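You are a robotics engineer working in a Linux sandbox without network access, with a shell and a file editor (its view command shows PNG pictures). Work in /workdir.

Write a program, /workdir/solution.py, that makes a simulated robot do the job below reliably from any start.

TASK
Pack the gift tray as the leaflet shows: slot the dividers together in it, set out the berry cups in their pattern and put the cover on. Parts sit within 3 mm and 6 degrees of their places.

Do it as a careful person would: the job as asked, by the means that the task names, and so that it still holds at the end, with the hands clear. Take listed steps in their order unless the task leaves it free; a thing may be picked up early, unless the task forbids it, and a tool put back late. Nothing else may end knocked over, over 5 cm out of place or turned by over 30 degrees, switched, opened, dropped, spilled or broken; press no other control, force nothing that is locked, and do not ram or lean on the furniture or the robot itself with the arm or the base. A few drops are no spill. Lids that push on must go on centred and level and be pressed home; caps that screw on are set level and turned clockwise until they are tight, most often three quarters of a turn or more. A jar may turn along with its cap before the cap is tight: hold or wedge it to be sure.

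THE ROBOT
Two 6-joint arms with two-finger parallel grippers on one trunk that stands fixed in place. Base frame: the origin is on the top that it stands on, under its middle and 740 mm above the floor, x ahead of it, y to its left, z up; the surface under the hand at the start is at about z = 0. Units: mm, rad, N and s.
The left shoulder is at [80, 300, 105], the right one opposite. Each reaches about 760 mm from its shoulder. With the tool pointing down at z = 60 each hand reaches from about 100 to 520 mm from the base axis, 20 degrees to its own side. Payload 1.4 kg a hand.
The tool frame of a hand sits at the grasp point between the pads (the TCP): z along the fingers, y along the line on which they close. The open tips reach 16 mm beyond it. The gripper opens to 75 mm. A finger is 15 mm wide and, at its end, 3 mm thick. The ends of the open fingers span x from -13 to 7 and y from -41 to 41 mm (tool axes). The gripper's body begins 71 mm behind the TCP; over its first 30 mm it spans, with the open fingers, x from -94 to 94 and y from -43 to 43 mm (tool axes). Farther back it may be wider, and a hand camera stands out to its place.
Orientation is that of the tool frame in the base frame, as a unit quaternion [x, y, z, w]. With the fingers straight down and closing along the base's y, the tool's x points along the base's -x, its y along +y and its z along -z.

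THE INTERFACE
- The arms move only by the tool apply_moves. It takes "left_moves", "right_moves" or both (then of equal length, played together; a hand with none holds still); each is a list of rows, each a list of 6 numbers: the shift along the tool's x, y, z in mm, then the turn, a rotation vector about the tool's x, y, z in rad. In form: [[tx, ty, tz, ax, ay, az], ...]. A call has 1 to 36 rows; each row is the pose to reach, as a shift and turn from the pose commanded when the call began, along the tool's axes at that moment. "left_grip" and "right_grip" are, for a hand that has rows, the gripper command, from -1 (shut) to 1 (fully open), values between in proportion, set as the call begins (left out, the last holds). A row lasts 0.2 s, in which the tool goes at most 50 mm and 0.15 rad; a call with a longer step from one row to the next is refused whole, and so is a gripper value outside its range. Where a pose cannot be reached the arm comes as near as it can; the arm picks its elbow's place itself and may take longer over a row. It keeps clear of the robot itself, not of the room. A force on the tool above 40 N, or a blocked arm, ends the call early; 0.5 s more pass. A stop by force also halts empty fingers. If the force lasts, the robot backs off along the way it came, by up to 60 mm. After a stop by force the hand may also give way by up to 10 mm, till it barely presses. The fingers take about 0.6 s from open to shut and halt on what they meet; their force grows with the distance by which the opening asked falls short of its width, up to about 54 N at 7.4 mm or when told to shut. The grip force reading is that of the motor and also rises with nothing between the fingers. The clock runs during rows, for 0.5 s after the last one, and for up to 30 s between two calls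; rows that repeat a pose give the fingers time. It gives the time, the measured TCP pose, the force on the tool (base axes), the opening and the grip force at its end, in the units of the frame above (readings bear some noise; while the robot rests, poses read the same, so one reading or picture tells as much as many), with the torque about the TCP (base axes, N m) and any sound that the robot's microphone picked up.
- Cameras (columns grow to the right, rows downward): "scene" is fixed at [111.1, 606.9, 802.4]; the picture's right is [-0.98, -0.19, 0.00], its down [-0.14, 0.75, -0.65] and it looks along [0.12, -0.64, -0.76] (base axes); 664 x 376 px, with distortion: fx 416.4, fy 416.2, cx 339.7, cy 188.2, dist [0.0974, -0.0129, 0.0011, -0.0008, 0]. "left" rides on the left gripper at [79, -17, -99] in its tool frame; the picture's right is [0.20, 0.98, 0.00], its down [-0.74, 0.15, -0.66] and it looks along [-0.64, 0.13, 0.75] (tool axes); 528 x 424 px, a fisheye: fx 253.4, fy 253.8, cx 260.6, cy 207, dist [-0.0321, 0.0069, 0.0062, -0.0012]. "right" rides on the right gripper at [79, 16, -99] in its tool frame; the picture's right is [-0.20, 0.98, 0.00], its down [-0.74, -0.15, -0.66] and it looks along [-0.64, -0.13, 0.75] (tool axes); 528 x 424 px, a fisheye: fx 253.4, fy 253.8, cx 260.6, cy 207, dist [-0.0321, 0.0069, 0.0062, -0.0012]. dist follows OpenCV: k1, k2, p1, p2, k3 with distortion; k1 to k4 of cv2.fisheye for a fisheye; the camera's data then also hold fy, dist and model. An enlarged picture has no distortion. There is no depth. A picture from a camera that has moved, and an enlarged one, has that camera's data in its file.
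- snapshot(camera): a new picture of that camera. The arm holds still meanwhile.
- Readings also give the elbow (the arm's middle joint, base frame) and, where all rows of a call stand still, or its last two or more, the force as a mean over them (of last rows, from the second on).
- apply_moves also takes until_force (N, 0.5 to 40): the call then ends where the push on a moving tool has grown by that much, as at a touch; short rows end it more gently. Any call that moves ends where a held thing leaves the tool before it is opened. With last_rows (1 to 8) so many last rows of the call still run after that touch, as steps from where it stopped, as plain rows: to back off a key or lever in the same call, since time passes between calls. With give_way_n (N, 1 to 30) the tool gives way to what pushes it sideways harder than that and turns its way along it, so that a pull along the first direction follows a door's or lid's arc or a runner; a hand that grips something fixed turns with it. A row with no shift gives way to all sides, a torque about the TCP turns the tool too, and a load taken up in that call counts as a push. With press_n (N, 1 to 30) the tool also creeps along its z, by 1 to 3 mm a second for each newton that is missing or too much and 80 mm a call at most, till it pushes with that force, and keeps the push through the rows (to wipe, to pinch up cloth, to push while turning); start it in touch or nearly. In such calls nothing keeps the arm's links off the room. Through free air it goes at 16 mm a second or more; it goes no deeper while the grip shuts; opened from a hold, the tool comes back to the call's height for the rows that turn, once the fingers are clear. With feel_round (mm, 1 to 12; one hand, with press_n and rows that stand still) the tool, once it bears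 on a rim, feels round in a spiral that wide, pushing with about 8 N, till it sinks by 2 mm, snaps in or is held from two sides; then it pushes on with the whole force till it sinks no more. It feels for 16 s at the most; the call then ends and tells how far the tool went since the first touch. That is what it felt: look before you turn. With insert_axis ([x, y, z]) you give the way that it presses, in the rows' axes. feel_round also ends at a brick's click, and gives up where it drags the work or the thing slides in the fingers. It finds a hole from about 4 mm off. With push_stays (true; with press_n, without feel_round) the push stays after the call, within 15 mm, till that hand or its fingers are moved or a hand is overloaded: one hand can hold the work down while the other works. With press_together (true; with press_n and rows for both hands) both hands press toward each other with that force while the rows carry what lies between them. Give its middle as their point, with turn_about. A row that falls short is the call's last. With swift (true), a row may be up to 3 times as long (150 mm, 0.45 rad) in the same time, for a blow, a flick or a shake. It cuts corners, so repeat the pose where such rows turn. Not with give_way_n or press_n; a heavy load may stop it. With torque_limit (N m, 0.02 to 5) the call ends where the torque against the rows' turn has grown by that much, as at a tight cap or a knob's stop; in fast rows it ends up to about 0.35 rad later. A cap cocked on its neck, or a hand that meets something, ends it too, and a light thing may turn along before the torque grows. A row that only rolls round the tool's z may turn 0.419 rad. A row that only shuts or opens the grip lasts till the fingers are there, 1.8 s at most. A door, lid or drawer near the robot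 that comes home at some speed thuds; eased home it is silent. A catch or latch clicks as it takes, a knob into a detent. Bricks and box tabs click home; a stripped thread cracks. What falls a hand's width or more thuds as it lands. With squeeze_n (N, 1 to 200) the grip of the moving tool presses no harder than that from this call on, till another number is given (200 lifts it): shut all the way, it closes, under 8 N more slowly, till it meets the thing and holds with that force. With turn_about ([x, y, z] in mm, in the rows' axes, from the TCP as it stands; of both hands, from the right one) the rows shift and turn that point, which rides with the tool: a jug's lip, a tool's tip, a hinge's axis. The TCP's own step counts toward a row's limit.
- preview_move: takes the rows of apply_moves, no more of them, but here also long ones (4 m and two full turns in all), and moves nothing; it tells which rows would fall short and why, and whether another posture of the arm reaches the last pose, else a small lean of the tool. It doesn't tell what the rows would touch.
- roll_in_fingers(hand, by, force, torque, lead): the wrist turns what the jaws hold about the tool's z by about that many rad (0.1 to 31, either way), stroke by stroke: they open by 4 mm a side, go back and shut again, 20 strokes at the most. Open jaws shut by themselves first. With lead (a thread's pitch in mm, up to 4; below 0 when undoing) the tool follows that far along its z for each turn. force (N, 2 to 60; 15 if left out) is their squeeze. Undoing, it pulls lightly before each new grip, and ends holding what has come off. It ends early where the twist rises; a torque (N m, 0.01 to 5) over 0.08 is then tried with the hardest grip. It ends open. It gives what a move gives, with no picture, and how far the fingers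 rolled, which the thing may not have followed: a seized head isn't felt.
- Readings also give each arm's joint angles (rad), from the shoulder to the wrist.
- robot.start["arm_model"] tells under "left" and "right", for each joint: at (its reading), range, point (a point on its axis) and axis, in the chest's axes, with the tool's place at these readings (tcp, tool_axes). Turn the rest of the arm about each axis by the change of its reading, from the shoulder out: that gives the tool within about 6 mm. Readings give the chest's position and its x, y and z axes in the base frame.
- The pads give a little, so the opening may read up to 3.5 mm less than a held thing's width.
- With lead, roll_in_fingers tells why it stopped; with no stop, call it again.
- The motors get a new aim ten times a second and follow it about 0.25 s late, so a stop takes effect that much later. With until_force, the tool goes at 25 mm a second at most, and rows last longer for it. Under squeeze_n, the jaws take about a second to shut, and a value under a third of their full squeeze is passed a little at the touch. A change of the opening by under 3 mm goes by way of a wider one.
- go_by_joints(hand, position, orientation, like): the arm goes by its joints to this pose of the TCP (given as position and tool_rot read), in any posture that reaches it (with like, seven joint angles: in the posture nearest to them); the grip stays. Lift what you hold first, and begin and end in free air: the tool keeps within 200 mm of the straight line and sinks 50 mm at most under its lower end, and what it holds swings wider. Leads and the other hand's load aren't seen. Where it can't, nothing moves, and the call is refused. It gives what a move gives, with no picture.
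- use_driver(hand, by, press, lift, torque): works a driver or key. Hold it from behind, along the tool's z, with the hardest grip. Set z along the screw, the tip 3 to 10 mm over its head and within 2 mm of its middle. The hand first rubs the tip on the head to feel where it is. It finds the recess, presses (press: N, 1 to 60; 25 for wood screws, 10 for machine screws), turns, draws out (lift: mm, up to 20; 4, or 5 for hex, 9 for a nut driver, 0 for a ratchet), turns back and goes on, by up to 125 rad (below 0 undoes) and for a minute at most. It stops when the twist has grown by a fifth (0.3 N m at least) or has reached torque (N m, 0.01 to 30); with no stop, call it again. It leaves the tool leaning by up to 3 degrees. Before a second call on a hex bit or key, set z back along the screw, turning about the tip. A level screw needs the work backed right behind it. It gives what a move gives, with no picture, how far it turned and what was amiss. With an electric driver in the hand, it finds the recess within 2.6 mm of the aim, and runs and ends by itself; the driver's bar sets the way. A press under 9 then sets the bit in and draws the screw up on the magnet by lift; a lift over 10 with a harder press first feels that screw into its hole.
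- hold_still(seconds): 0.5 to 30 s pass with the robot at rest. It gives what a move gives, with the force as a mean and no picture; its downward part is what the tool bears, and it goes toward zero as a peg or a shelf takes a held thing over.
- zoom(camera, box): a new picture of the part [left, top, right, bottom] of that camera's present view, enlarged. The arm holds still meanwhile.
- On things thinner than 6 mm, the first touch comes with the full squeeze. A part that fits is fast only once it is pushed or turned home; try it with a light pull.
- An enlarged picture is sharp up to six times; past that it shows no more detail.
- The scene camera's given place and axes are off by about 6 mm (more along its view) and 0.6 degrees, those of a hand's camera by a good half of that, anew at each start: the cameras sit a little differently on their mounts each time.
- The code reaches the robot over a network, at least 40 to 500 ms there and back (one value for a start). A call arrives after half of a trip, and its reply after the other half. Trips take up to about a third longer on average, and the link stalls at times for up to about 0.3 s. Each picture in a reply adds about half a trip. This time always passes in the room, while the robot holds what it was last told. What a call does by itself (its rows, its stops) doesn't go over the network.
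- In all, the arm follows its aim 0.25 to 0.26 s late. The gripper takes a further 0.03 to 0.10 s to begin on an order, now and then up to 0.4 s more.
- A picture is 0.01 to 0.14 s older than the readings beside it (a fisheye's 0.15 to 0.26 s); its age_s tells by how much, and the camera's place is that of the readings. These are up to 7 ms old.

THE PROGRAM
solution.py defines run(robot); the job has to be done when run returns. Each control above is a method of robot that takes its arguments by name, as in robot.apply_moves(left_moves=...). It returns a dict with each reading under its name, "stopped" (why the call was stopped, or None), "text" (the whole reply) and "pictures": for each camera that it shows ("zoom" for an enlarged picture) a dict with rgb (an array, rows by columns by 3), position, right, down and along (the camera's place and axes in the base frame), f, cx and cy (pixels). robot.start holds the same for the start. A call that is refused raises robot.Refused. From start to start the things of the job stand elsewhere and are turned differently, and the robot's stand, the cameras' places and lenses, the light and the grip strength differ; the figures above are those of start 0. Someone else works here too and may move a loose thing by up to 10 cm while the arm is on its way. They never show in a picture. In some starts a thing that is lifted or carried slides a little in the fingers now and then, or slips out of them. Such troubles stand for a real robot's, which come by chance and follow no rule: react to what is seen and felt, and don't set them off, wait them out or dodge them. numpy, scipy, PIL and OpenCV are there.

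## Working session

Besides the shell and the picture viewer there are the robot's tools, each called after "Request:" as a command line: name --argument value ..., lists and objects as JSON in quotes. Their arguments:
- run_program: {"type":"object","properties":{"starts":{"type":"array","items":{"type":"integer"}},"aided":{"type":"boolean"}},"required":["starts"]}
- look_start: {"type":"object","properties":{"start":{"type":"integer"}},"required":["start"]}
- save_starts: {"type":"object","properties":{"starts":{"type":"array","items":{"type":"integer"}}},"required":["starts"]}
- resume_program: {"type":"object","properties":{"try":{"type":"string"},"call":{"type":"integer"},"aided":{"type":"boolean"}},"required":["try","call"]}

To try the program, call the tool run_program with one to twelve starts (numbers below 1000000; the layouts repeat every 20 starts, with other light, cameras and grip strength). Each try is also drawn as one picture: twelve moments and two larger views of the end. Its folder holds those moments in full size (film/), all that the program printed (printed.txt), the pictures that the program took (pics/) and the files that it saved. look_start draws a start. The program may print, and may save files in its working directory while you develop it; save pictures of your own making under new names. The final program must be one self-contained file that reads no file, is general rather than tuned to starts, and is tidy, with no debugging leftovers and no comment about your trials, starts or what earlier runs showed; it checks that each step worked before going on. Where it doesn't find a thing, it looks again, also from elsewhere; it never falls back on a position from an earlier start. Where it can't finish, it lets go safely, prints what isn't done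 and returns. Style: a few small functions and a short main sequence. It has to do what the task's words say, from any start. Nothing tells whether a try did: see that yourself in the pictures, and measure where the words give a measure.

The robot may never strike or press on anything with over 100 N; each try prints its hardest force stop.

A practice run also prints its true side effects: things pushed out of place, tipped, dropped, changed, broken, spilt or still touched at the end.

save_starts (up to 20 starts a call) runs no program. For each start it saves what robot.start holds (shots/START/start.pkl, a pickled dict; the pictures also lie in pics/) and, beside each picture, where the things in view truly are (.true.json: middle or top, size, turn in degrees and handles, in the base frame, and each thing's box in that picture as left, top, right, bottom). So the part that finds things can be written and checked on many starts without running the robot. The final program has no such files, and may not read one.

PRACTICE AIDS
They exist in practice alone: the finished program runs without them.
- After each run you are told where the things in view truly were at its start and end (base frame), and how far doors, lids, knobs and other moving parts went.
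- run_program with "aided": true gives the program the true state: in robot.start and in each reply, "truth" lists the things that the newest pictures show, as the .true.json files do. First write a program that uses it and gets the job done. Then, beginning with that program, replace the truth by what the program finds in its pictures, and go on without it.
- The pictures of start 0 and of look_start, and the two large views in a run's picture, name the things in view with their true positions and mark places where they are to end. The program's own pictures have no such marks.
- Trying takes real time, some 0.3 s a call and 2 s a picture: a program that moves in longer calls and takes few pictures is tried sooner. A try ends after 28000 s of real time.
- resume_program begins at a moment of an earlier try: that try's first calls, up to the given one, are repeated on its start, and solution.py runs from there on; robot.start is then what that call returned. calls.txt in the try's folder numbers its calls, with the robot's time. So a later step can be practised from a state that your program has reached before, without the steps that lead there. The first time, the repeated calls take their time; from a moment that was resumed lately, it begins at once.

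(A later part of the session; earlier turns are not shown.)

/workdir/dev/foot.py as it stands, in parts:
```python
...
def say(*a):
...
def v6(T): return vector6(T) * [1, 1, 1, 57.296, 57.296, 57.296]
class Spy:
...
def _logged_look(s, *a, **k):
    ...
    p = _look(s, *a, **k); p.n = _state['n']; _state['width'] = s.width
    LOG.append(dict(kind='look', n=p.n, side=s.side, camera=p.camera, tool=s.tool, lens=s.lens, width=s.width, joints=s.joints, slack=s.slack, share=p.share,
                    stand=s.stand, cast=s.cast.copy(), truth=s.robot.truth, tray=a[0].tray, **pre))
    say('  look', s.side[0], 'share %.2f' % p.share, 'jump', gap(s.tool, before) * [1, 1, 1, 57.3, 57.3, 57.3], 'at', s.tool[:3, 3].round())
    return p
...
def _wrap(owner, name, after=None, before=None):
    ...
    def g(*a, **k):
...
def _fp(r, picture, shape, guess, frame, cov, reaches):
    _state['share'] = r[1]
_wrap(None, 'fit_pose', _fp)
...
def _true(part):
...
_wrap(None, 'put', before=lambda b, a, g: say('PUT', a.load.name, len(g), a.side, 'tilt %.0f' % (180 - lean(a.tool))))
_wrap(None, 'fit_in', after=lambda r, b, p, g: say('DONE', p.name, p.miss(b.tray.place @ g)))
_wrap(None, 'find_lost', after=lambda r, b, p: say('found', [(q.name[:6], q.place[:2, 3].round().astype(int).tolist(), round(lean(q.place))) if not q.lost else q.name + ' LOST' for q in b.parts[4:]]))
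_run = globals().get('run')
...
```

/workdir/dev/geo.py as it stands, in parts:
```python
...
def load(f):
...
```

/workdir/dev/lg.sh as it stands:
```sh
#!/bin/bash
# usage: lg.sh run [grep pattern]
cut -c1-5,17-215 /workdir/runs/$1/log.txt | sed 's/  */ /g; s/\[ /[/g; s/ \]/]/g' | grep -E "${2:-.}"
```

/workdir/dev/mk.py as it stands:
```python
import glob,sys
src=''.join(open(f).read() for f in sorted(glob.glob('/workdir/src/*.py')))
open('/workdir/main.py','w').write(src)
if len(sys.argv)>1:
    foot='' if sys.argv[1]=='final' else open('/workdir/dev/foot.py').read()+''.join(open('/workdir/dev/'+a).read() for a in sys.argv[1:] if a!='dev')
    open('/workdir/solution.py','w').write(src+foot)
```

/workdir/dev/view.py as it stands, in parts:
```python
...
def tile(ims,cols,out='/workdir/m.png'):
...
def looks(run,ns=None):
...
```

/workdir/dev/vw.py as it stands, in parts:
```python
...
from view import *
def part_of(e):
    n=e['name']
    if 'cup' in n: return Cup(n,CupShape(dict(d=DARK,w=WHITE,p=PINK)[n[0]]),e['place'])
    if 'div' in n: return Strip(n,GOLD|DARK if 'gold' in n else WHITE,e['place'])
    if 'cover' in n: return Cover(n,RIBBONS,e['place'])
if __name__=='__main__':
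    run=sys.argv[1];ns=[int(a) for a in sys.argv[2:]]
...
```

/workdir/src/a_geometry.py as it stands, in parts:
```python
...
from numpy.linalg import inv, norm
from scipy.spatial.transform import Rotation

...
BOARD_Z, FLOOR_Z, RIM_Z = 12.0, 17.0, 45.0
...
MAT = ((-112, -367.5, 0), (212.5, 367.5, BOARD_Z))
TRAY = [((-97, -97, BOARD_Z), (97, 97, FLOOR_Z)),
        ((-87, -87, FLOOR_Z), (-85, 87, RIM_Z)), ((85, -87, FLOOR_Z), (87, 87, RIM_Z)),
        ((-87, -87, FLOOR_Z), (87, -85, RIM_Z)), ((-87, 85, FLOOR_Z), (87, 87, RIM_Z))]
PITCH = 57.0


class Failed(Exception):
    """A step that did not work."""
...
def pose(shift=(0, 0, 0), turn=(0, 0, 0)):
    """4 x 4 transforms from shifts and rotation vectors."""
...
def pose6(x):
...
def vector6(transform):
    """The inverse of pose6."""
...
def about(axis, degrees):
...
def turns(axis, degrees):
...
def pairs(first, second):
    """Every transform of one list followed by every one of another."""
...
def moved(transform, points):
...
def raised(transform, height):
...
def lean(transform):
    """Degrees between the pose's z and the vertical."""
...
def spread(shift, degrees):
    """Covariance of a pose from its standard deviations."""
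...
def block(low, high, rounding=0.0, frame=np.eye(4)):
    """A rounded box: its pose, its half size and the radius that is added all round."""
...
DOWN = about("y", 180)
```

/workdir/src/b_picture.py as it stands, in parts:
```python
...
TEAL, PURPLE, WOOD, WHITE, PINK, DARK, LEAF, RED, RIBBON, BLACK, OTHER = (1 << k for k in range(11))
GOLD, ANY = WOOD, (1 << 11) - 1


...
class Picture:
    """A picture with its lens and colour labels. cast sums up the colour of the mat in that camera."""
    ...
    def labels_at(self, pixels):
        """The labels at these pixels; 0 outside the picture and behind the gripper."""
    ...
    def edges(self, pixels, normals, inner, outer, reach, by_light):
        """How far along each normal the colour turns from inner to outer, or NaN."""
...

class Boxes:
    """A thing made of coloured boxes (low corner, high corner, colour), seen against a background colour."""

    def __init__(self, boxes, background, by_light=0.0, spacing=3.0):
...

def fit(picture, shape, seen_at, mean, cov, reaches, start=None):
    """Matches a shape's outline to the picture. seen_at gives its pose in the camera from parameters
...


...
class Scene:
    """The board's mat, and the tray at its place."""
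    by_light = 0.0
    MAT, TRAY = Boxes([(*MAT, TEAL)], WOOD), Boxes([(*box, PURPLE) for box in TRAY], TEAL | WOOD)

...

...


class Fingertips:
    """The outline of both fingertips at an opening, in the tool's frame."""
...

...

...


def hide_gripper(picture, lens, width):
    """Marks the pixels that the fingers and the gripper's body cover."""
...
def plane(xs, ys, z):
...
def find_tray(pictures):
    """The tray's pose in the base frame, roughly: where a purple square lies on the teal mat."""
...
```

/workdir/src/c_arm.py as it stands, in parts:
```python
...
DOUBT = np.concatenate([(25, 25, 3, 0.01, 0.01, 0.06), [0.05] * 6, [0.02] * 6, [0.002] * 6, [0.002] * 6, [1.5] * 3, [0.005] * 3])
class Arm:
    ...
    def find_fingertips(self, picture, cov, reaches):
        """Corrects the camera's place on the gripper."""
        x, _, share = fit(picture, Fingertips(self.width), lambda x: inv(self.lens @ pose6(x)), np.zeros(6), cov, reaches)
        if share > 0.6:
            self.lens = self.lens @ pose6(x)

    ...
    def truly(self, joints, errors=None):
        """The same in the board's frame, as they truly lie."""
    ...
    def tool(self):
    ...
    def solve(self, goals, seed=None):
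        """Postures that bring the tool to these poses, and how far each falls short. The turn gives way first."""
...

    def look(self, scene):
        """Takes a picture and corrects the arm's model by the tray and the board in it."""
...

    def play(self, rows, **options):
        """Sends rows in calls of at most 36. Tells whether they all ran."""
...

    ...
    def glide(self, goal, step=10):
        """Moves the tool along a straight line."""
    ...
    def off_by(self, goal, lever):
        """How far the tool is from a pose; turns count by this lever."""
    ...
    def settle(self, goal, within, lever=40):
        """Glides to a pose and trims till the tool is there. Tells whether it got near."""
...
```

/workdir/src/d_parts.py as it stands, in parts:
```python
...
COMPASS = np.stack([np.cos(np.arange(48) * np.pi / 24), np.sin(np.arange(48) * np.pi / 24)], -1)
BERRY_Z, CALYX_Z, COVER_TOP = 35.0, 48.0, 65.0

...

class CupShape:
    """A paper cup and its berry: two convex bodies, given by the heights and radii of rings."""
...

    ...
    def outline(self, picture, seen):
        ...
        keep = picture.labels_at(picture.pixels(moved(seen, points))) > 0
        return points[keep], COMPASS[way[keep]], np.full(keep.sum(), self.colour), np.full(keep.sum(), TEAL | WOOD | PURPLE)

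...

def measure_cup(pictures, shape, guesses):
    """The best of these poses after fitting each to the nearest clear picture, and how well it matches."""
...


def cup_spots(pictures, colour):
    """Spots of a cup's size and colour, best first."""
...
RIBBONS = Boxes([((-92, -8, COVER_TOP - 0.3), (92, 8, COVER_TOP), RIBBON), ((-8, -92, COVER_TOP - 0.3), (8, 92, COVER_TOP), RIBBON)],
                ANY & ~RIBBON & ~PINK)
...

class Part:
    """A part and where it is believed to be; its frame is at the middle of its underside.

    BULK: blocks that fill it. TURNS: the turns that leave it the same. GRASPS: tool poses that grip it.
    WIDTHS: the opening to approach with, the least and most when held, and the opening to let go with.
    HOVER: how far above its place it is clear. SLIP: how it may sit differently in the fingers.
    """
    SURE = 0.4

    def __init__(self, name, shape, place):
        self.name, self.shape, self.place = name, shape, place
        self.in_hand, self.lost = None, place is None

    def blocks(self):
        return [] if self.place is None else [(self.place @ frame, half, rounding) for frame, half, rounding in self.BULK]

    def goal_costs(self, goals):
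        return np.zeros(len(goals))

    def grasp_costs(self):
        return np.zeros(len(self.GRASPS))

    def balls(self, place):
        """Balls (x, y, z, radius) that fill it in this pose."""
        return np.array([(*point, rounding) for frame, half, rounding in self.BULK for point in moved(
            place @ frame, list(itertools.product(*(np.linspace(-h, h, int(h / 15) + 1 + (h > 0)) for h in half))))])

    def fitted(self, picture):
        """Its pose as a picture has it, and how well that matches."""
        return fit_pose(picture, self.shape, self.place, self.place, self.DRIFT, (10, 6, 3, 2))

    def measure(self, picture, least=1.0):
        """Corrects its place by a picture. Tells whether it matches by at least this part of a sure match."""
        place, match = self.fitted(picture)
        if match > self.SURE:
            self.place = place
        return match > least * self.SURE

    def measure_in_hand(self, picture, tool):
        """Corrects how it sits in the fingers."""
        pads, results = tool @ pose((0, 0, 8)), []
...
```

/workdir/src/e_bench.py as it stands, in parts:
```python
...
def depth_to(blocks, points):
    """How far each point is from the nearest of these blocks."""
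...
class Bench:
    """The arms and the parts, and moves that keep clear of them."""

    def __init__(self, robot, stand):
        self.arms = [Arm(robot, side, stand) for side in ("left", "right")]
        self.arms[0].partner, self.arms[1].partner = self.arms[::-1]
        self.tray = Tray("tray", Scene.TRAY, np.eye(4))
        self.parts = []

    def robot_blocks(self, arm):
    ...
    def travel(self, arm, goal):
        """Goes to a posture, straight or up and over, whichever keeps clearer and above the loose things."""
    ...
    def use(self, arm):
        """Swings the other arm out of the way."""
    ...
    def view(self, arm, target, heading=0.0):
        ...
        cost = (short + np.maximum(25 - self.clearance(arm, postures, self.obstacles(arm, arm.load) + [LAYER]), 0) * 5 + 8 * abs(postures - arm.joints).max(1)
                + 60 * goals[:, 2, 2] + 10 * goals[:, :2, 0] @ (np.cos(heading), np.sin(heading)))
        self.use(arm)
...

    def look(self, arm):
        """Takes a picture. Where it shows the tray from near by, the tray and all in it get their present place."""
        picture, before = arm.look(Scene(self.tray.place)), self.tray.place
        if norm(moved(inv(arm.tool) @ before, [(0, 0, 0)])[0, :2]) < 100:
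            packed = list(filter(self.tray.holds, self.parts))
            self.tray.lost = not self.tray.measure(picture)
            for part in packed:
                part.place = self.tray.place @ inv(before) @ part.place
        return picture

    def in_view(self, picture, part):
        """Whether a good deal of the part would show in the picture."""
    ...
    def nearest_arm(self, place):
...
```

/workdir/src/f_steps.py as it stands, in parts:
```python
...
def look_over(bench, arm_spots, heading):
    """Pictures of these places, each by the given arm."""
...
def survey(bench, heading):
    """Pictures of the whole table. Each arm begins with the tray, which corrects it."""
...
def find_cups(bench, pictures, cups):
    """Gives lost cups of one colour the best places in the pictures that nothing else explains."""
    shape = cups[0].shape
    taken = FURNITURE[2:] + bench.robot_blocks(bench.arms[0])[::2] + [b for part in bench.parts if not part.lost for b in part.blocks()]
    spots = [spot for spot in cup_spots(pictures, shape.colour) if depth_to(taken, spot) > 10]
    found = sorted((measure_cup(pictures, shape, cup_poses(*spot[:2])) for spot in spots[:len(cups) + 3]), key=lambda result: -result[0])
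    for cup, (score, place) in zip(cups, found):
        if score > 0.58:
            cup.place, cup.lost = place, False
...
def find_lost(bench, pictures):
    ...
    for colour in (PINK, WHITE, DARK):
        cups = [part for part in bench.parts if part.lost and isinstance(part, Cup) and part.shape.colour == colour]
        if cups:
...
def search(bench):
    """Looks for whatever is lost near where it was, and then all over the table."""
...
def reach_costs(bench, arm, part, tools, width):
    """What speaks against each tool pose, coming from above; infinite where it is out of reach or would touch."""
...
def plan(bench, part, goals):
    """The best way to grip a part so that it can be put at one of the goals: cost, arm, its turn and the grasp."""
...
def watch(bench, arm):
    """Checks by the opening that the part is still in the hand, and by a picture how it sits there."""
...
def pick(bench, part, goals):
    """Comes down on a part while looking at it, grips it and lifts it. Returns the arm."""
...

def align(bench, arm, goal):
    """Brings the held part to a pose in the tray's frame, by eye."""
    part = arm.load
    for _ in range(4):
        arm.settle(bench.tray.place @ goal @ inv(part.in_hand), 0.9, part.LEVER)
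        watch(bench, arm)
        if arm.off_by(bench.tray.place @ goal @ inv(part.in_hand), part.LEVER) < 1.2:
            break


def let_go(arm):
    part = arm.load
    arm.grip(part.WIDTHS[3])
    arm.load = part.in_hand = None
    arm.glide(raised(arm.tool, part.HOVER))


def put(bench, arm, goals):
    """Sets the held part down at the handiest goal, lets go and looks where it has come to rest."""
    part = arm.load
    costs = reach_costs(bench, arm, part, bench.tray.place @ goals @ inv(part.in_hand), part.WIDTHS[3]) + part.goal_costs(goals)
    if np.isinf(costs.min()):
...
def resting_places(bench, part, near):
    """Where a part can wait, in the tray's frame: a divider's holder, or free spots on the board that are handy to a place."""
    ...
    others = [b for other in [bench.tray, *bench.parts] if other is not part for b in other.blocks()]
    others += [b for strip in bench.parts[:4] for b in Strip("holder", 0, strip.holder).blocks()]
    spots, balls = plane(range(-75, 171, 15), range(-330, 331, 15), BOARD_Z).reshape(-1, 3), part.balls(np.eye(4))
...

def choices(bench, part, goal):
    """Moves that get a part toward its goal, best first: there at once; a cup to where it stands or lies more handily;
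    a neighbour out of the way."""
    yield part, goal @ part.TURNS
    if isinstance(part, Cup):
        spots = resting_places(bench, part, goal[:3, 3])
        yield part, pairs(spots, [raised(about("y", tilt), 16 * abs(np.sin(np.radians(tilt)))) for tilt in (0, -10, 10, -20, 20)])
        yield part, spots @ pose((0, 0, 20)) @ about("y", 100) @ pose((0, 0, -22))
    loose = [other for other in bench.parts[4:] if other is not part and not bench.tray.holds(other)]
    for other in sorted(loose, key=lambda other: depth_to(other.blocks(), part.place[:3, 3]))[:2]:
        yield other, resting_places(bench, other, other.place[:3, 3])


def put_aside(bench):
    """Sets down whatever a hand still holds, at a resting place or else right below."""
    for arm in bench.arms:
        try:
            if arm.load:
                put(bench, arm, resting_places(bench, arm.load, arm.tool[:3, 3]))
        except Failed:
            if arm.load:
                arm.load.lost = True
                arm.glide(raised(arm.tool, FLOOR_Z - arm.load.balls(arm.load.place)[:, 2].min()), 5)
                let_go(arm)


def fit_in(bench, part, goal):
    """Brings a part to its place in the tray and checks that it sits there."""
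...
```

```bash
cd /workdir && cat > dev/ed.py <<'E'
def sub(f,a,b,n=1):
    f='/workdir/'+(f if '/' in f else 'src/'+f);s=open(f).read(); assert s.count(a)>=1,(f,a); open(f,'w').write(s.replace(a,b) if n==0 else s.replace(a,b,n))
def between(f,a,b,new):
    f='/workdir/'+(f if '/' in f else 'src/'+f);s=open(f).read(); i=s.index(a); j=s.index(b,i) if b else len(s); open(f,'w').write(s[:i]+new+s[j:])
E
cd dev && python - <<'E'
from ed import *
sub('a_geometry.py',"from scipy.spatial","from scipy.linalg import block_diag\nfrom scipy.spatial")
sub('a_geometry.py',"PITCH = 57.0\n","HOLDERS = [(-75, 255), (-30, 255), (140, 0), (185, 0)]\nPITCH = 57.0\n")
sub('b_picture.py','''class Boxes:''','''class Outlined:
    """A shape that is matched by the edges along its outline."""

    def matches(self, picture, seen, reach):
        """Its points, directions in the picture and where along these the points were found; and how many were sought."""
        points, normals, inner, outer = self.outline(picture, seen)
        if reach > 3:
            points, normals, inner, outer = (a[inner & outer != PURPLE] for a in (points, normals, inner, outer))
        if len(points) < 8:
            return NO_MATCHES
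        pixels = picture.pixels(moved(seen, points))
        places = (pixels * normals).sum(1) + picture.edges(pixels, normals, inner, outer, reach, self.by_light)
        found = ~np.isnan(places)
        return points[found], normals[found], places[found], len(points)


class Boxes(Outlined):''')
sub('b_picture.py',"GOLD, ANY = WOOD, (1 << 11) - 1\n","GOLD, ANY = WOOD | DARK, (1 << 11) - 1\nNO_MATCHES = np.zeros((0, 3)), np.zeros((0, 2)), np.zeros(0), 8\n")
between('b_picture.py','def fit(','class Fingertips','''def fit(views, mean, cov, reaches):
    """Finds the parameters, with this prior, at which shapes match pictures. A view is a picture, a shape and a
    function from parameters to its pose in the camera. Returns them, their covariance and each view's matched share."""
    x, nudges, prior = np.array(mean, float), np.sqrt(np.diag(cov)) * 1e-3, inv(cov)
    for reach in reaches:
        matches = [shape.matches(picture, seen_at(x), reach) for picture, shape, seen_at in views]
        for scale in np.maximum(reach / np.array([2.5, 4, 6]), 0.55):
            trials = x + np.vstack([0 * x, np.diag(nudges)])
            by_view = [(picture.pixels(moved(seen_at(trials), points)) * normals).sum(-1) - places
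                       for (picture, _, seen_at), (points, normals, places, _) in zip(views, matches)]
            misses = np.hstack(by_view)
            slopes, weights = ((misses[1:] - misses[0]) / nudges[:, None]).T, 0.25 / (scale ** 2 + misses[0] ** 2)
            information = prior + slopes.T @ (slopes * weights[:, None])
            x = x - np.linalg.solve(information, slopes.T @ (weights * misses[0]) + prior @ (x - mean))
    return x, inv(information), [(abs(misses[0]) < 1.2).sum() / match[3] for misses, match in zip(by_view, matches)]


def fit_pose(picture, shapes, guess, frame, cov, reaches):
    """A thing's pose in the board's frame, from a guess whose covariance is given in another frame; and the matched shares."""
    before, after = inv(picture.camera) @ frame, inv(frame) @ guess
    x, _, shares = fit([(picture, shape, lambda x: before @ pose6(x) @ after) for shape in shapes], np.zeros(6), cov, reaches)
    return frame @ pose6(x) @ after, shares


LANDMARKS = Boxes([(*MAT, TEAL)] + [((x - 9.3, y + end - 8, BOARD_Z), (x + 9.3, y + end + 8, BOARD_Z + 12), GOLD)
                                    for x, y in HOLDERS for end in (-62, 62)], WOOD)


''')
sub('b_picture.py','class Fingertips:','class Fingertips(Outlined):')
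sub('c_arm.py',"x, _, share = fit(picture, Fingertips(self.width), lambda x: inv(self.lens @ pose6(x)), np.zeros(6), cov, reaches)\n        if share > 0.6:",
 "x, _, shares = fit([(picture, Fingertips(self.width), lambda x: inv(self.lens @ pose6(x)))], np.zeros(6), cov, reaches)\n        if shares[0] > 0.6:")
between('c_arm.py','    def look(','    def play(','''    def look(self, tray):
        """Takes a picture, and corrects the arm's model and the tray's place by the board and the tray in it."""
        picture = Picture(self.robot.snapshot(camera=self.side)["pictures"][self.side], self.cast)
        hide_gripper(picture, self.lens, self.width)

        def board_seen(x):
            return inv(self.truly(self.joints, x[..., :36])[0] @ self.lens)
        views = [(picture, LANDMARKS, board_seen), (picture, tray.shapes[0], lambda x: board_seen(x) @ tray.place @ pose6(x[..., 36:]))]
        mean, doubt = np.r_[self.errors, np.zeros(6)], block_diag(self.cov, tray.DRIFT)
        for reaches in ((6, 3, 2), (20, 12, 6, 3, 2), (60, 40, 20, 12, 6, 3, 2))[int(self.cov[0, 0] == DOUBT[0] ** 2) * 2:]:
            x, cov, picture.shares = fit(views, mean, doubt, reaches)
            if sum(picture.shares) > 0.35 * np.count_nonzero(picture.shares) > 0 and (x - mean) @ np.linalg.solve(doubt, x - mean) < 70:
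                self.errors, self.cov, tray.place = x[:36], cov[:36, :36], tray.place @ pose6(x[36:])
                break
        else:
            picture.shares = [0, 0]
        picture.camera = self.tool @ self.lens
        return picture

''')
sub('d_parts.py',"BERRY_Z, CALYX_Z, COVER_TOP = 35.0, 48.0, 65.0","BERRY_Z, STEM_Z, COVER_TOP = 35.0, 48.5, 65.0")
sub('d_parts.py','class CupShape:','''class Stem:
    """The red spot among a berry's leaves."""

    def find(self, picture, seen):
        """Its pixel, near where it is expected, or None."""
        point = moved(seen, [(0, 0, STEM_Z)])[0]
        around = plane(np.arange(-24, 24.1, 0.5), np.arange(-24, 24.1, 0.5), 0)[..., :2]
        pixels = (picture.pixels(point) + around * picture.focal[0] / norm(point)).astype(np.float32)
        logs, labels = np.log(cv2.remap(picture.rgb, pixels, None, cv2.INTER_CUBIC).clip(0) + 4), picture.labels_at(pixels)
        red, leaves = logs[..., 0] - logs[..., 1], (labels == LEAF).astype(np.float32)
        spot = cv2.GaussianBlur(red, (0, 0), 2.4) - cv2.GaussianBlur(red, (0, 0), 8)
        score = spot * (labels > 0) * (norm(around, axis=-1) < 14) * np.minimum(cv2.GaussianBlur(leaves, (0, 0), 12) / 0.08, 1)
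        peak = np.unravel_index(score.argmax(), score.shape)
        weights = np.maximum(spot - spot[peak] / 2, 0) * (norm(around - around[peak], axis=-1) < 5)
        return np.tensordot(weights, pixels, 2) / weights.sum() if score[peak] > 0.15 else None

    def matches(self, picture, seen, reach):
        pixel = self.find(picture, seen)
        return NO_MATCHES if pixel is None else (np.tile((0, 0, STEM_Z), (60, 1)), np.tile(np.eye(2), (30, 1)), np.tile(pixel, 30), 60)


class CupShape(Outlined):''')
sub('d_parts.py',"TEAL | WOOD | PURPLE)","TEAL | WOOD)")
sub('d_parts.py',"CALYX_Z","STEM_Z",0)
between('d_parts.py','def measure_cup(','def cup_spots','''def measure_cup(pictures, cup, guesses):
    """The best of these poses after fitting each to the nearest clear picture: its match by colour and by stem, and the pose."""
    shape = cup.shapes[0]
    views = sorted(pictures, key=lambda picture: -shape.match(picture, guesses[0])[1])[:3]
    results = []
    for guess in guesses:
        cov = spread((8, 8, 0.1), 0.03 if lean(guess) < 5 else (0.5, 0.5, 15))
        place, shares = fit_pose(views[0], cup.shapes, guess, pose(moved(guess, [(0, 0, 22)])[0]), cov, (12, 6, 3, 2))
        scores, weights = np.array([shape.match(picture, place) for picture in views]).T
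        results.append((scores @ weights / (weights.sum() + 0.1), shares[1], place))
    return max(results, key=lambda result: result[0] + 0.1 * result[1])


''')
between('d_parts.py','class Part:',None,'''class Part:
    """A part and where it is believed to be; its frame is at the middle of its underside.

    BULK: blocks that fill it. TURNS: the turns that leave it the same. GRASPS: tool poses that grip it.
    WIDTHS: the opening to approach with, the least and most when held, and the opening to let go with.
    STAGES: heights above its place where it is lined up, and how closely. TOLERANCE: how far off it may end.
    DRIFT, SLIP: how it may lie differently, and sit differently in the fingers. SURE: a match that leaves no doubt.
    """
    SURE = 0.4

    def __init__(self, name, shapes, place):
        self.name, self.shapes, self.place = name, shapes, place
        self.in_hand, self.lost, self.packed = None, place is None, False

    def blocks(self):
        return [] if self.place is None else [(self.place @ frame, half, rounding) for frame, half, rounding in self.BULK]

    def balls(self, place):
        """Balls (x, y, z, radius) that fill it in this pose."""
        return np.array([(*point, rounding) for frame, half, rounding in self.BULK for point in moved(
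            place @ frame, list(itertools.product(*(np.linspace(-h, h, int(h / 15) + 1 + (h > 0)) for h in half))))])

    def goal_costs(self, goals):
        return np.zeros(len(goals))

    def grasp_costs(self):
        return np.zeros(len(self.GRASPS))

    def fitted(self, picture):
        """Its pose as a picture has it, and how well that matches."""
        place, shares = fit_pose(picture, self.shapes, self.place, self.place, self.DRIFT, (10, 6, 3, 2))
        return place, shares[0]

    def measure(self, picture, least=1.0):
        """Corrects its place by a picture. Tells whether it matches by at least this part of a sure match."""
        place, match = self.fitted(picture)
        if match > self.SURE:
            self.place = place
        return match > least * self.SURE

    def measure_in_hand(self, picture, tool):
        """Corrects how it sits in the fingers."""
        pads, results = tool @ pose((0, 0, 8)), []
        for slip in [np.eye(4), pose((0, 0, 10)), *turns("y", (-15, 15, -35, 35))]:
            guess = pads @ slip @ inv(pads) @ tool @ self.in_hand
            results.append(fit_pose(picture, self.shapes[-1:], guess, pads, self.SLIP, (20, 10, 6, 3, 2)))
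            if results[-1][1][0] > 0.5:
                break
        place, shares = max(results, key=lambda result: result[1][0])
        if shares[0] > 0.35:
            self.in_hand = inv(tool) @ place
        self.place = tool @ self.in_hand

    def miss(self, goal):
        """How far it is from a pose; 1 is as far as is tolerated."""
        return norm(vector6(inv(goal @ self.TURNS) @ self.place) / self.TOLERANCE, axis=1).min()


class Tray(Part):
    BULK, DRIFT = [block(*box) for box in TRAY], spread((0.6, 0.6, 0.01), (0.003, 0.003, 0.25))

    def __init__(self):
        super().__init__("tray", [Boxes([(*box, PURPLE) for box in TRAY], TEAL | WOOD)], np.eye(4))

    def holds(self, part):
        return part.place is not None and part.in_hand is None and abs((inv(self.place) @ part.place)[:2, 3]).max() < 80


class Strip(Part):
    BULK, TURNS = [block((-83, 0, 1), (83, 0, 27), 1)], turns("z", (0, 180))
    GRASPS = pairs([pose((x, 0, z)) for x in (-35, -20, -8, 4, 20, 35) for z in (21, 24)], DOWN @ turns("y", (-15, 0)) @ pose((0, 0, -10)))
    WIDTHS, SQUEEZE, HOVER, STAGES, LEVER = (9, 0.5, 3, 9), 25, 35, [(32, 1.2)], 85
    TOLERANCE = (10, 2.2, 2.5, 0.1, 0.035, 0.03)
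    DRIFT, SLIP = spread((1.5, 1.5, 1.0), (0.6, 0.7, 1.5)), spread((3, 0.3, 2), (0.3, 3, 0.4))

    def __init__(self, name, colour, holder):
        self.holder = pose((*holder, BOARD_Z)) @ about("z", 90)
        super().__init__(name, [Boxes([((-84, -1, 0), (84, 1, 28), colour | PINK)], TEAL | PURPLE, 0.3)], self.holder)

    def grasp_costs(self):
        return abs(self.GRASPS[:, 0, 3] + 8) / 8 + self.GRASPS[:, 2, 3] / 3


class Cup(Part):
    BULK, TURNS = [block((0, 0, 20), (0, 0, 31), 20)], turns("z", range(0, 360, 15))
    GRASPS = pose((0, 0, BERRY_Z)) @ DOWN @ turns("y", range(-110, 111, 10)) @ pose((0, 0, -7))
    WIDTHS, SQUEEZE, HOVER, STAGES, LEVER = (58, 30, 43, 46), 10, 52, [(52, 5), (5, 1.3)], 30
    TOLERANCE = (2, 2, 4, 0.08, 0.08, 10)
    SURE, SLIP = 0.6, spread((0.7, 0.5, 1.5), (0.3, 1.5, 0.3))

    def __init__(self, name, colour):
        super().__init__(name, [CupShape(colour), Stem()], None)

    def fitted(self, picture):
        by_colour, by_stem, place = measure_cup([picture], self, [self.place])
        return place, max(by_colour, by_stem)

    def goal_costs(self, goals):
        return 150 * np.maximum(1 - goals[:, 2, 2], 0) * (goals[:, 2, 2] > 0.5)


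class Cover(Part):
    BULK, TURNS = [block((-92, -92, 0), (92, 92, COVER_TOP)), block((0, 0, 70), (0, 0, 70), 20)], turns("z", range(0, 360, 90))
    GRASPS = pairs(turns("z", range(0, 360, 30)), pose((0, 0, COVER_TOP + 10)) @ DOWN @ turns("y", (-30, -15, 0)) @ pose((0, 0, -10)))
    WIDTHS, SQUEEZE, HOVER, STAGES, LEVER = (60, 22, 44, 56), 30, 57, [(57, 4), (34, 1.5), (6, 1.5)], 90
    TOLERANCE = (2.2, 2.2, 4, 0.04, 0.04, 0.05)
    DRIFT, SLIP = spread((6, 6, 1), (2, 2, 4)), spread((3, 1, 3), (2, 4, 3))

    def __init__(self):
        super().__init__("cover", [RIBBONS], None)
''')
sub('e_bench.py','''        self.tray = Tray("tray", Scene.TRAY, np.eye(4))
        self.parts = []
''','''        self.tray, self.parts = Tray(), parts
''')
sub('e_bench.py',"def __init__(self, robot, stand):","def __init__(self, robot, stand, parts):")
between('e_bench.py','    def look(','    def in_view','''    def look(self, arm):
        """Takes a picture. What lies in the tray goes along with the tray's corrected place."""
        before, inside = self.tray.place, list(filter(self.tray.holds, self.parts))
        picture = arm.look(self.tray)
        for part in inside:
            part.place = self.tray.place @ inv(before) @ part.place
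        if norm((inv(arm.tool) @ before)[:2, 3]) < 100:
            self.tray.lost = picture.shares[1] < 0.25
        return picture

''')
sub('e_bench.py',"+ 10 * goals[:, :2, 0]","+ 20 * goals[:, :2, 0]")
sub('f_steps.py',"    shape = cups[0].shape\n","")
sub('f_steps.py',"cup_spots(pictures, shape.colour)","cup_spots(pictures, cups[0].shapes[0].colour)")
sub('f_steps.py',"measure_cup(pictures, shape, ","measure_cup(pictures, cups[0], ")
sub('f_steps.py',"""(score, place) in zip(cups, found):
        if score > 0.58:""","""(by_colour, by_stem, place) in zip(cups, found):
        if by_colour + 0.15 * by_stem > 0.58:""")
sub('f_steps.py',"part.shape.colour","part.shapes[0].colour")
between('f_steps.py','def align(','def let_go','''def align(bench, arm, goal, within):
    """Brings the held part to a pose in the tray's frame, by eye. Tells whether it is near."""
    part = arm.load
    for _ in range(4):
        arm.settle(bench.tray.place @ goal @ inv(part.in_hand), 0.75 * within, part.LEVER)
        watch(bench, arm)
        miss = arm.off_by(bench.tray.place @ goal @ inv(part.in_hand), part.LEVER)
        if miss < within or bench.tray.lost:
            break
    return miss < 3 * within and not bench.tray.lost


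def lower(bench, arm, goal):
    """Lowers the held part to a pose in the tray's frame. Tells whether it has got there."""
    part = arm.load
    if not all(align(bench, arm, raised(goal, height), within) for height, within in part.STAGES):
        return False
    seat, in_hand = raised(bench.tray.place @ goal @ inv(part.in_hand), -1), part.in_hand
    arm.glide(seat, 5)
    if arm.tool[2, 3] > seat[2, 3] + 2.5:
        arm.glide(raised(arm.tool, -4))
    watch(bench, arm)
    part.in_hand = in_hand
    return part.miss(bench.tray.place @ goal) < 2.5


''')
between('f_steps.py','    costs = reach_costs(bench, arm, part, bench.tray.place @ goals @ inv','    let_go(arm)\n    part.place','''    for _ in range(4):
        costs = reach_costs(bench, arm, part, bench.tray.place @ goals @ inv(part.in_hand), part.WIDTHS[3]) + part.goal_costs(goals)
        if np.isinf(costs.min()):
            raise Failed(f"the {part.name} can't be set down as it is held")
        goal = goals[costs.argmin()]
        bench.travel(arm, arm.solve(raised(bench.tray.place @ goal @ inv(part.in_hand), part.HOVER)[None])[0][0])
        if lower(bench, arm, goal):
            break
        arm.glide(raised(arm.tool, max(goal[2, 3] + part.HOVER - part.place[2, 3], 5)))
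        watch(bench, arm)
    else:
        raise Failed(f"the {part.name} does not go home")
''')
sub('f_steps.py','''[b for strip in bench.parts[:4] for b in Strip("holder", 0, strip.holder).blocks()]''','''list(map(block, LANDMARKS.low[1:], LANDMARKS.high[1:]))''')
between('f_steps.py','def choices(','def put_aside','''def choices(bench, part, goal):
    """Moves that get a part toward its goal, best first: a stray cup out of the tray; the part there at once;
    a cup to where it stands or lies more handily; a neighbour out of the way."""
    loose = [other for other in bench.parts if other is not part and not other.packed and not isinstance(other, Strip)]
    for other in filter(bench.tray.holds, loose):
        yield from set_aside(bench, other, other.place[:3, 3])
    yield part, goal @ part.TURNS
    if isinstance(part, Cup):
        yield from set_aside(bench, part, goal[:3, 3])
    for other in sorted(loose, key=lambda other: depth_to(other.blocks(), part.place[:3, 3]))[:2]:
        yield from set_aside(bench, other, other.place[:3, 3])


def set_aside(bench, part, near):
    """Moves to a resting place. A cup may be let go leaning a little, as it rights itself, or else be laid down."""
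    spots = resting_places(bench, part, near)
    if isinstance(part, Cup):
        yield part, pairs(spots, [raised(about("y", tilt), 16 * abs(np.sin(np.radians(tilt)))) for tilt in (0, -10, 10, -20, 20)])
        yield part, spots @ pose((0, 0, 20)) @ about("y", 100) @ pose((0, 0, -22))
    else:
        yield part, spots


''')
sub('f_steps.py',"def put_aside(","def free_hands(")
between('f_steps.py','def fit_in(',None,'''def handiest(bench, name, goal):
    """The part of this name that is at the goal already, or else the loose one that is easiest to bring there."""
    parts = [part for part in bench.parts if part.name == name]
    there = [part for part in parts if norm((bench.tray.place @ goal - part.place)[:3, 3]) < 20]
    return there[0] if there else min((part for part in parts if not part.packed), key=lambda part: plan(bench, part, goal @ part.TURNS)[0])


def fit_in(bench, name, goal):
    """Brings a part of this name to a place in the tray."""
    for _ in range(10):
        search(bench)
        part = handiest(bench, name, goal)
        part.packed = part.miss(bench.tray.place @ goal) < 1
        if part.packed:
            return
        move = next((move for move in choices(bench, part, goal) if plan(bench, *move)[1]), None)
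        if move is None:
            raise Failed(f"no hand can reach the {name}")
        try:
            put(bench, pick(bench, *move), move[1])
        except Failed:
            free_hands(bench)
    raise Failed(f"the {name} is not in its place")


def inspect(bench, jobs):
    """Looks at the tray from two sides. Tells whether each of these parts is at its place."""
    names, spot = [name for name, _ in jobs], bench.tray.place[:3, 3]
    pictures = look_over(bench, [(bench.nearest_arm(spot), spot)] * 2, 0.1)
    for part in bench.parts:
        if part.packed and part.name in names:
            part.lost = not any([part.measure(picture) for picture in pictures])
            part.packed = not part.lost and min(part.miss(bench.tray.place @ goal) for name, goal in jobs if name == part.name) < 1.2
    return sum(part.packed for part in bench.parts if part.name in names) == len(jobs)


def pack(bench, jobs):
    """Does one step of the leaflet, till all of it is seen to be right."""
    for _ in range(3):
        for name, goal in jobs:
            fit_in(bench, name, goal)
        if inspect(bench, jobs):
            return
    raise Failed(f"a {jobs[-1][0]} does not stay in its place")


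# ---------------------------------------------------------------- the job

def places(name, cells, yaw=0):
    """Goals in the tray's frame, from positions counted in cells."""
    return [(name, pose((x * PITCH, y * PITCH, FLOOR_Z)) @ about("z", yaw)) for x, y in cells]


LEAFLET_STEPS = {
    "gold dividers": places("gold divider", [(0.5, 0), (-0.5, 0)], 90),
    "white dividers": places("white divider", [(0, 0.5), (0, -0.5)]),
    "berry cups": (places("dark cup", [(0, 0)]) + places("white cup", [(0, 1), (1, 0), (-1, 0), (0, -1)])
                   + places("pink cup", [(1, 1), (-1, 1), (1, -1), (-1, -1)])),
    "cover": places("cover", [(0, 0)])}


def set_up(robot):
    """Finds the board, corrects the arms and finds the parts."""
    board = find_tray([Picture(data, np.array([0, 0, 100.0])) for data in robot.start["pictures"].values()])
    if board is None:
        raise Failed("the tray was not found")
    strips = [Strip("gold divider", GOLD, at) for at in HOLDERS[:2]] + [Strip("white divider", WHITE, at) for at in HOLDERS[2:]]
    cups = [Cup("dark cup", DARK)] + [Cup(name, colour) for name, colour in [("white cup", WHITE), ("pink cup", PINK)] * 4]
    bench = Bench(robot, inv(board), [*strips, Cover(), *cups])
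    find_lost(bench, survey(bench, 0.0))
    return bench


def run(robot):
    bench = set_up(robot)
    for jobs in LEAFLET_STEPS.values():
        pack(bench, jobs)
    for arm in bench.arms:
        bench.use(arm)
''')
sub('f_steps.py',"""        planned""","""        planned""") if False else None
sub('dev/foot.py',"share=p.share,","share=max(p.shares),")
sub('dev/foot.py',"'share %.2f' % p.share, 'jump'","'shares %.2f %.2f' % tuple(p.shares), 'jump'")
sub('dev/foot.py',"s.tool[:3, 3].round())","s.tool[:3, 3].round(), 'tray', v6(a[0].place)[[0, 1, 5]], _true(a[0]))")
sub('dev/foot.py',"tray=a[0].tray","tray=a[0].place")
sub('dev/foot.py',"_state['share'] = r[1]","_state['share'] = r[1][-1]")
sub('dev/foot.py',"_wrap(None, 'fit_in', after=lambda r, b, p, g: say('DONE', p.name, p.miss(b.tray.place @ g)))","_wrap(None, 'fit_in', after=lambda r, b, n, g: say('DONE', n, g[:2, 3], '%.2f' % min(p.miss(b.tray.place @ g) for p in b.parts if p.name == n)))\n_wrap(None, 'inspect', after=lambda r, b, j: say('INSPECT', r))\n_wrap(None, 'lower', after=lambda r, b, a, g: r or say('NOT HOME %.1f' % a.load.miss(b.tray.place @ g)))")
sub('dev/foot.py',"b.parts[4:]]","b.parts[4:]] if any(q.lost for q in b.parts) or _state['n'] < 50 else 'all'")
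between('dev/vw.py','def part_of','if __name__','''def part_of(e):
    n=e['name']
    s=Cup(n,dict(d=DARK,w=WHITE,p=PINK)[n[0]]) if 'cup' in n else Strip(n,GOLD if 'gold' in n else WHITE,(0,0)) if 'div' in n else Cover()
    s.place=e['place'];s.shape=s.shapes[0];return s
''')
E
python mk.py dev && python - <<'E'
from view import *
import time
# replay of the looks of run 016 with the joint fit
D=pickle.load(open('../runs/016_start1/log.pkl','rb'))
for p in looks('016_start1',[3,7,11,32,48,53,203,234,270,331]):
    t=time.time();T=Tray()
    x,_,sh=fit([(p,LANDMARKS,lambda x:inv(p.camera)@pose6(x[...,:6])),(p,T.shapes[0],lambda x:inv(p.camera)@pose6(x[...,:6])@pose6(x[...,6:]))],np.zeros(12),block_diag(spread(3,.3),spread((3,3,.01),(.003,.003,1))),(10,6,3,2))
    print(p.n,np.array(sh),x*np.tile([1,1,1,57.3,57.3,57.3],2),round(time.time()-t,2))
E
```

```text
7 [0.78 0.  ] [ 0.37 -0.22  0.27  0.08  0.17  0.05  0.    0.    0.    0.    0.    0.  ] 0.02
11 [0.58 0.8 ] [-0.03  0.04 -0.19  0.04 -0.02 -0.02  0.29 -0.25  0.   -0.   -0.   -0.12] 0.06
32 [0.78 0.  ] [-0.04 -0.11  0.47 -0.05 -0.03 -0.02  0.    0.    0.    0.    0.    0.  ] 0.03
48 [0.33 0.87] [ 0.35  0.32  0.02 -0.03  0.07 -0.05 -0.36 -0.32 -0.   -0.   -0.    0.04] 0.05
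53 [0.2  0.86] [ 0.27  0.13  0.01 -0.05 -0.   -0.06 -0.26 -0.11 -0.    0.   -0.    0.06] 0.04
203 [0.67 0.83] [ 0.28 -2.44  0.1   0.08  0.    0.07 -1.78  3.39  0.   -0.   -0.    0.5 ] 0.05
234 [0.61 0.82] [ 0.45 -1.73 -0.09  0.06  0.02  0.15 -2.12  2.88  0.    0.   -0.    0.47] 0.04
270 [0.74 0.85] [ 0.37 -2.47  0.09  0.1   0.14 -0.13 -2.33  3.58 -0.   -0.   -0.    0.39] 0.05
331 [0.8  0.89] [ 0.24 -1.9   0.05  0.15  0.06 -0.01 -2.21  3.53 -0.    0.    0.    0.5 ] 0.04
```

```bash
cd /workdir
cd dev && python mk.py dev && python -c "import main" 2>&1 | tail -1; tail -3 ../runs/016_start1/log.txt | cut -c1-20; grep -c . ../solution.py
```

```text
    raise Failed(f"t
<run_path>.Failed: t

1021
```

Request:
run_program --starts '[1]' --aided true

```text
start 1: the program ran to its end; ended at 1378 s after 718 calls; force stops 0; side effects: none; picture: runs/017_start1/film.png
truly, at the start (base frame, mm): divider strip middle [215.0, 435.0, 26.0], turned -90.0 degrees; divider strip middle [260.0, 435.0, 26.0], turned -90.0 degrees; divider strip middle [430.0, 180.0, 26.0], turned -90.0 degrees; divider strip middle [475.0, 180.0, 26.0], turned -90.0 degrees; berry cup middle [138.0, 105.0, 25.0], turned 8.0 degrees; berry cup middle [327.0, -154.0, 37.0], turned 92.0 degrees; berry cup middle [220.0, -94.0, 37.0], turned 14.0 degrees; berry cup middle [458.0, -182.0, 37.0], turned 21.0 degrees; berry cup middle [135.0, 41.0, 25.0], turned -34.0 degrees; berry cup middle [387.0, -228.0, 25.0], turned -170.0 degrees; berry cup middle [462.0, -113.0, 37.0], turned -136.0 degrees; berry cup middle [149.0, -154.0, 25.0], turned -96.0 degrees; berry cup middle [349.0, -64.0, 37.0], turned -64.0 degrees; gift cover middle [400.0, 435.0, 56.0], turned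 -90.0 degrees; gift tray parts board middle [340.0, 180.0, 12.0], turned -90.0 degrees; gift tray middle [290.0, 180.0, 29.0], turned -90.0 degrees
truly, at the end (base frame, mm): divider strip middle [260.0, 178.0, 31.0], turned 90.0 degrees; divider strip middle [317.0, 178.0, 31.0], turned 90.0 degrees; divider strip middle [288.0, 207.0, 31.0], turned 0.0 degrees; divider strip middle [288.0, 150.0, 31.0], turned -180.0 degrees; berry cup middle [230.0, 234.0, 42.0], turned -7.0 degrees; berry cup middle [344.0, 179.0, 42.0], turned -119.0 degrees; berry cup middle [345.0, 122.0, 42.0], turned 119.0 degrees; berry cup middle [289.0, 122.0, 42.0], turned -150.0 degrees; berry cup middle [290.0, 177.0, 42.0], turned -50.0 degrees; berry cup middle [231.0, 180.0, 42.0], turned -105.0 degrees; berry cup middle [344.0, 236.0, 42.0], turned -30.0 degrees; berry cup middle [287.0, 236.0, 42.0], turned -36.0 degrees; berry cup middle [232.0, 121.0, 42.0], turned -63.0 degrees; gift cover middle [400.0, 435.0, 56.0], turned -90.0 degrees; gift tray middle [288.0, 178.0, 29.0], turned -90.0 degrees; gift tray parts board middle [340.0, 180.0, 12.0], turned -90.0 degrees
Traceback (most recent call last):
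  File "solution.py", line 1245, in run
    globals().get('trial', _run)(_state['spy'])
    ~~~~~~~~~~~~~~~~~~~~~~~~~~~~^^^^^^^^^^^^^^^
  File "solution.py", line 1167, in run
    pack(bench, jobs)
    ~~~~^^^^^^^^^^^^^
  File "solution.py", line 1134, in pack
    raise Failed(f"a {jobs[-1][0]} does not stay in its place")
<run_path>.Failed: a pink cup does not stay in its place
```

```bash
cd /workdir/dev && ./lg.sh 017_start1 'PICK|DONE|FAILED|INSPECT|NOT HOME|found|!!' | cut -c1-130; grep -E 'DONE|INSPECT' ../runs/017_start1/log.txt | cut -c1-17 | tail -1
```

```text
[28 found [('cover', [109, 256], 0), ('dark c', [-156, -140], 0), ('white ', [37, -334], 0), ('pink c', [-152, -75], 0), ('white '
[28 PICK gold divider [-30. 255. 12. 0. 0. 90.] 2 goals
[52 DONE gold divider [28.5 0.] 0.18
[52 PICK gold divider [-75. 255. 12. 0. 0. 90.] 2 goals
[76 DONE gold divider [-28.5 0.] 0.14
[80 INSPECT True
[80 PICK white divider [140. 0. 12. 0. 0. 90.] 2 goals
[105 NOT HOME 3.1
[117 DONE white divider [0. 28.5] 0.15
[117 PICK white divider [185. 0. 12. 0. 0. 90.] 2 goals
[140 DONE white divider [0. -28.5] 0.10
[144 INSPECT True
[144 PICK dark cup [-156. -140. -0. 0. -0. -0.] 24 goals
[147 FAILED something has been moved
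[152 found all
[152 PICK dark cup [-155. -139. -0. -0. -0. -45.] 24 goals
[189 PICK dark cup [-2. -1. 17. 0. -0. 45.] 24 goals
[192 FAILED something has been moved
[197 found all
[197 DONE dark cup [0. 0.] 0.86
[197 PICK white cup [-141. -335. -0. -0. 0. 0.] 24 goals
[223 DONE white cup [0. 57.] 0.81
[223 PICK white cup [37. -334. 12. -0. -0. 0.] 24 goals
[256 PICK white cup [58. 4. 17. 0. -0. 45.] 24 goals
[259 FAILED something is in the way of the white cup
[259 PICK white cup [58. 8. 17. 0. -0. -45.] 24 goals
[270 FAILED the white cup is not in the hand
[274 found all
[274 PICK white cup [60. 2. 17. 0. 0. 0.] 24 goals
[301 DONE white cup [57. 0.] 0.30
[301 PICK white cup [163. -358. 12. -0. -0. -0.] 24 goals
[315 FAILED the hand does not get to the white cup
[315 PICK white cup [164. -358. 12. 0. -0. -45.] 24 goals
[333 FAILED the white cup is not in the hand
[339 found all
[339 PICK white cup [98. -405. -0. 0. 0. -0.] 24 goals
[363 PICK white cup [-60. -5. 17. 0. -0. 45.] 24 goals
[395 DONE white cup [-57. 0.] 0.53
[395 PICK white cup [200. -397. 24. 80. 75. -67.] 180 goals
[426 PICK white cup [-76. -185. 12. 0. -0. -0.] 24 goals
[457 DONE white cup [0. -57.] 0.36
[457 PICK pink cup [173. -293. 12. -0. -0. 0.] 24 goals
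[478 NOT HOME 1.3
[483 NOT HOME 13.5
[488 NOT HOME 12.3
[493 NOT HOME 11.3
[495 FAILED the pink cup does not go home
[497 NOT HOME 13.0
[501 NOT HOME 12.3
[505 NOT HOME 12.8
[509 NOT HOME 12.3
[511 FAILED the pink cup does not go home
[519 found all
[519 PICK pink cup [-56. -157. 12. -0. 0. -0.] 24 goals
[540 DONE pink cup [57. 57.] 0.60
[540 PICK pink cup [-152. -78. -0. 0. 0. 0.] 24 goals
[566 DONE pink cup [-57. 57.] 0.53
[566 PICK pink cup [-71. -273. 12. 0. 0. -0.] 24 goals
[599 DONE pink cup [57. -57.] 0.10
[599 PICK pink cup [56. -244. 12. 0. -0. 0.] 24 goals
[627 DONE pink cup [-57. -57.] 0.19
[631 INSPECT False
[631 PICK white cup [-54. 1. 17. 0. -0. 45.] 180 goals
[665 PICK dark cup [1. -3. 17. 0. -0. 45.] 24 goals
[670 FAILED something has been moved
[674 found all
[674 PICK dark cup [-3. -7. 17. 0. -0. 45.] 24 goals
[677 FAILED something is in the way of the dark cup
[677 DONE dark cup [0. 0.] 0.28
[677 DONE white cup [0. 57.] 0.70
[677 DONE white cup [57. 0.] 0.36
[677 PICK white cup [-56. -163. 12. -0. -0. 0.] 24 goals
[698 DONE white cup [-57. 0.] 0.92
[698 DONE white cup [0. -57.] 0.41
[698 DONE pink cup [57. 57.] 0.51
[698 DONE pink cup [-57. 57.] 0.65
[698 DONE pink cup [57. -57.] 0.22
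[698 DONE pink cup [-57. -57.] 0.10
[702 INSPECT False
[702 PICK dark cup [1. -4. 17. 0. -0. -30.] 24 goals
[707 FAILED something has been moved
[711 found all
[711 PICK dark cup [-3. -7. 17. 0. -0. 45.] 24 goals
[714 FAILED something is in the way of the dark cup
[714 DONE dark cup [0. 0.] 0.25
[714 DONE white cup [0. 57.] 0.56
[714 DONE white cup [57. 0.] 0.22
[714 DONE white cup [-57. 0.] 0.84
[714 DONE white cup [0. -57.] 0.46
[714 DONE pink cup [57. 57.] 0.44
[714 DONE pink cup [-57. 57.] 0.58
[714 DONE pink cup [57. -57.] 0.14
[714 DONE pink cup [-57. -57.] 0.31
[718 INSPECT False
[718  1378  990] 
```

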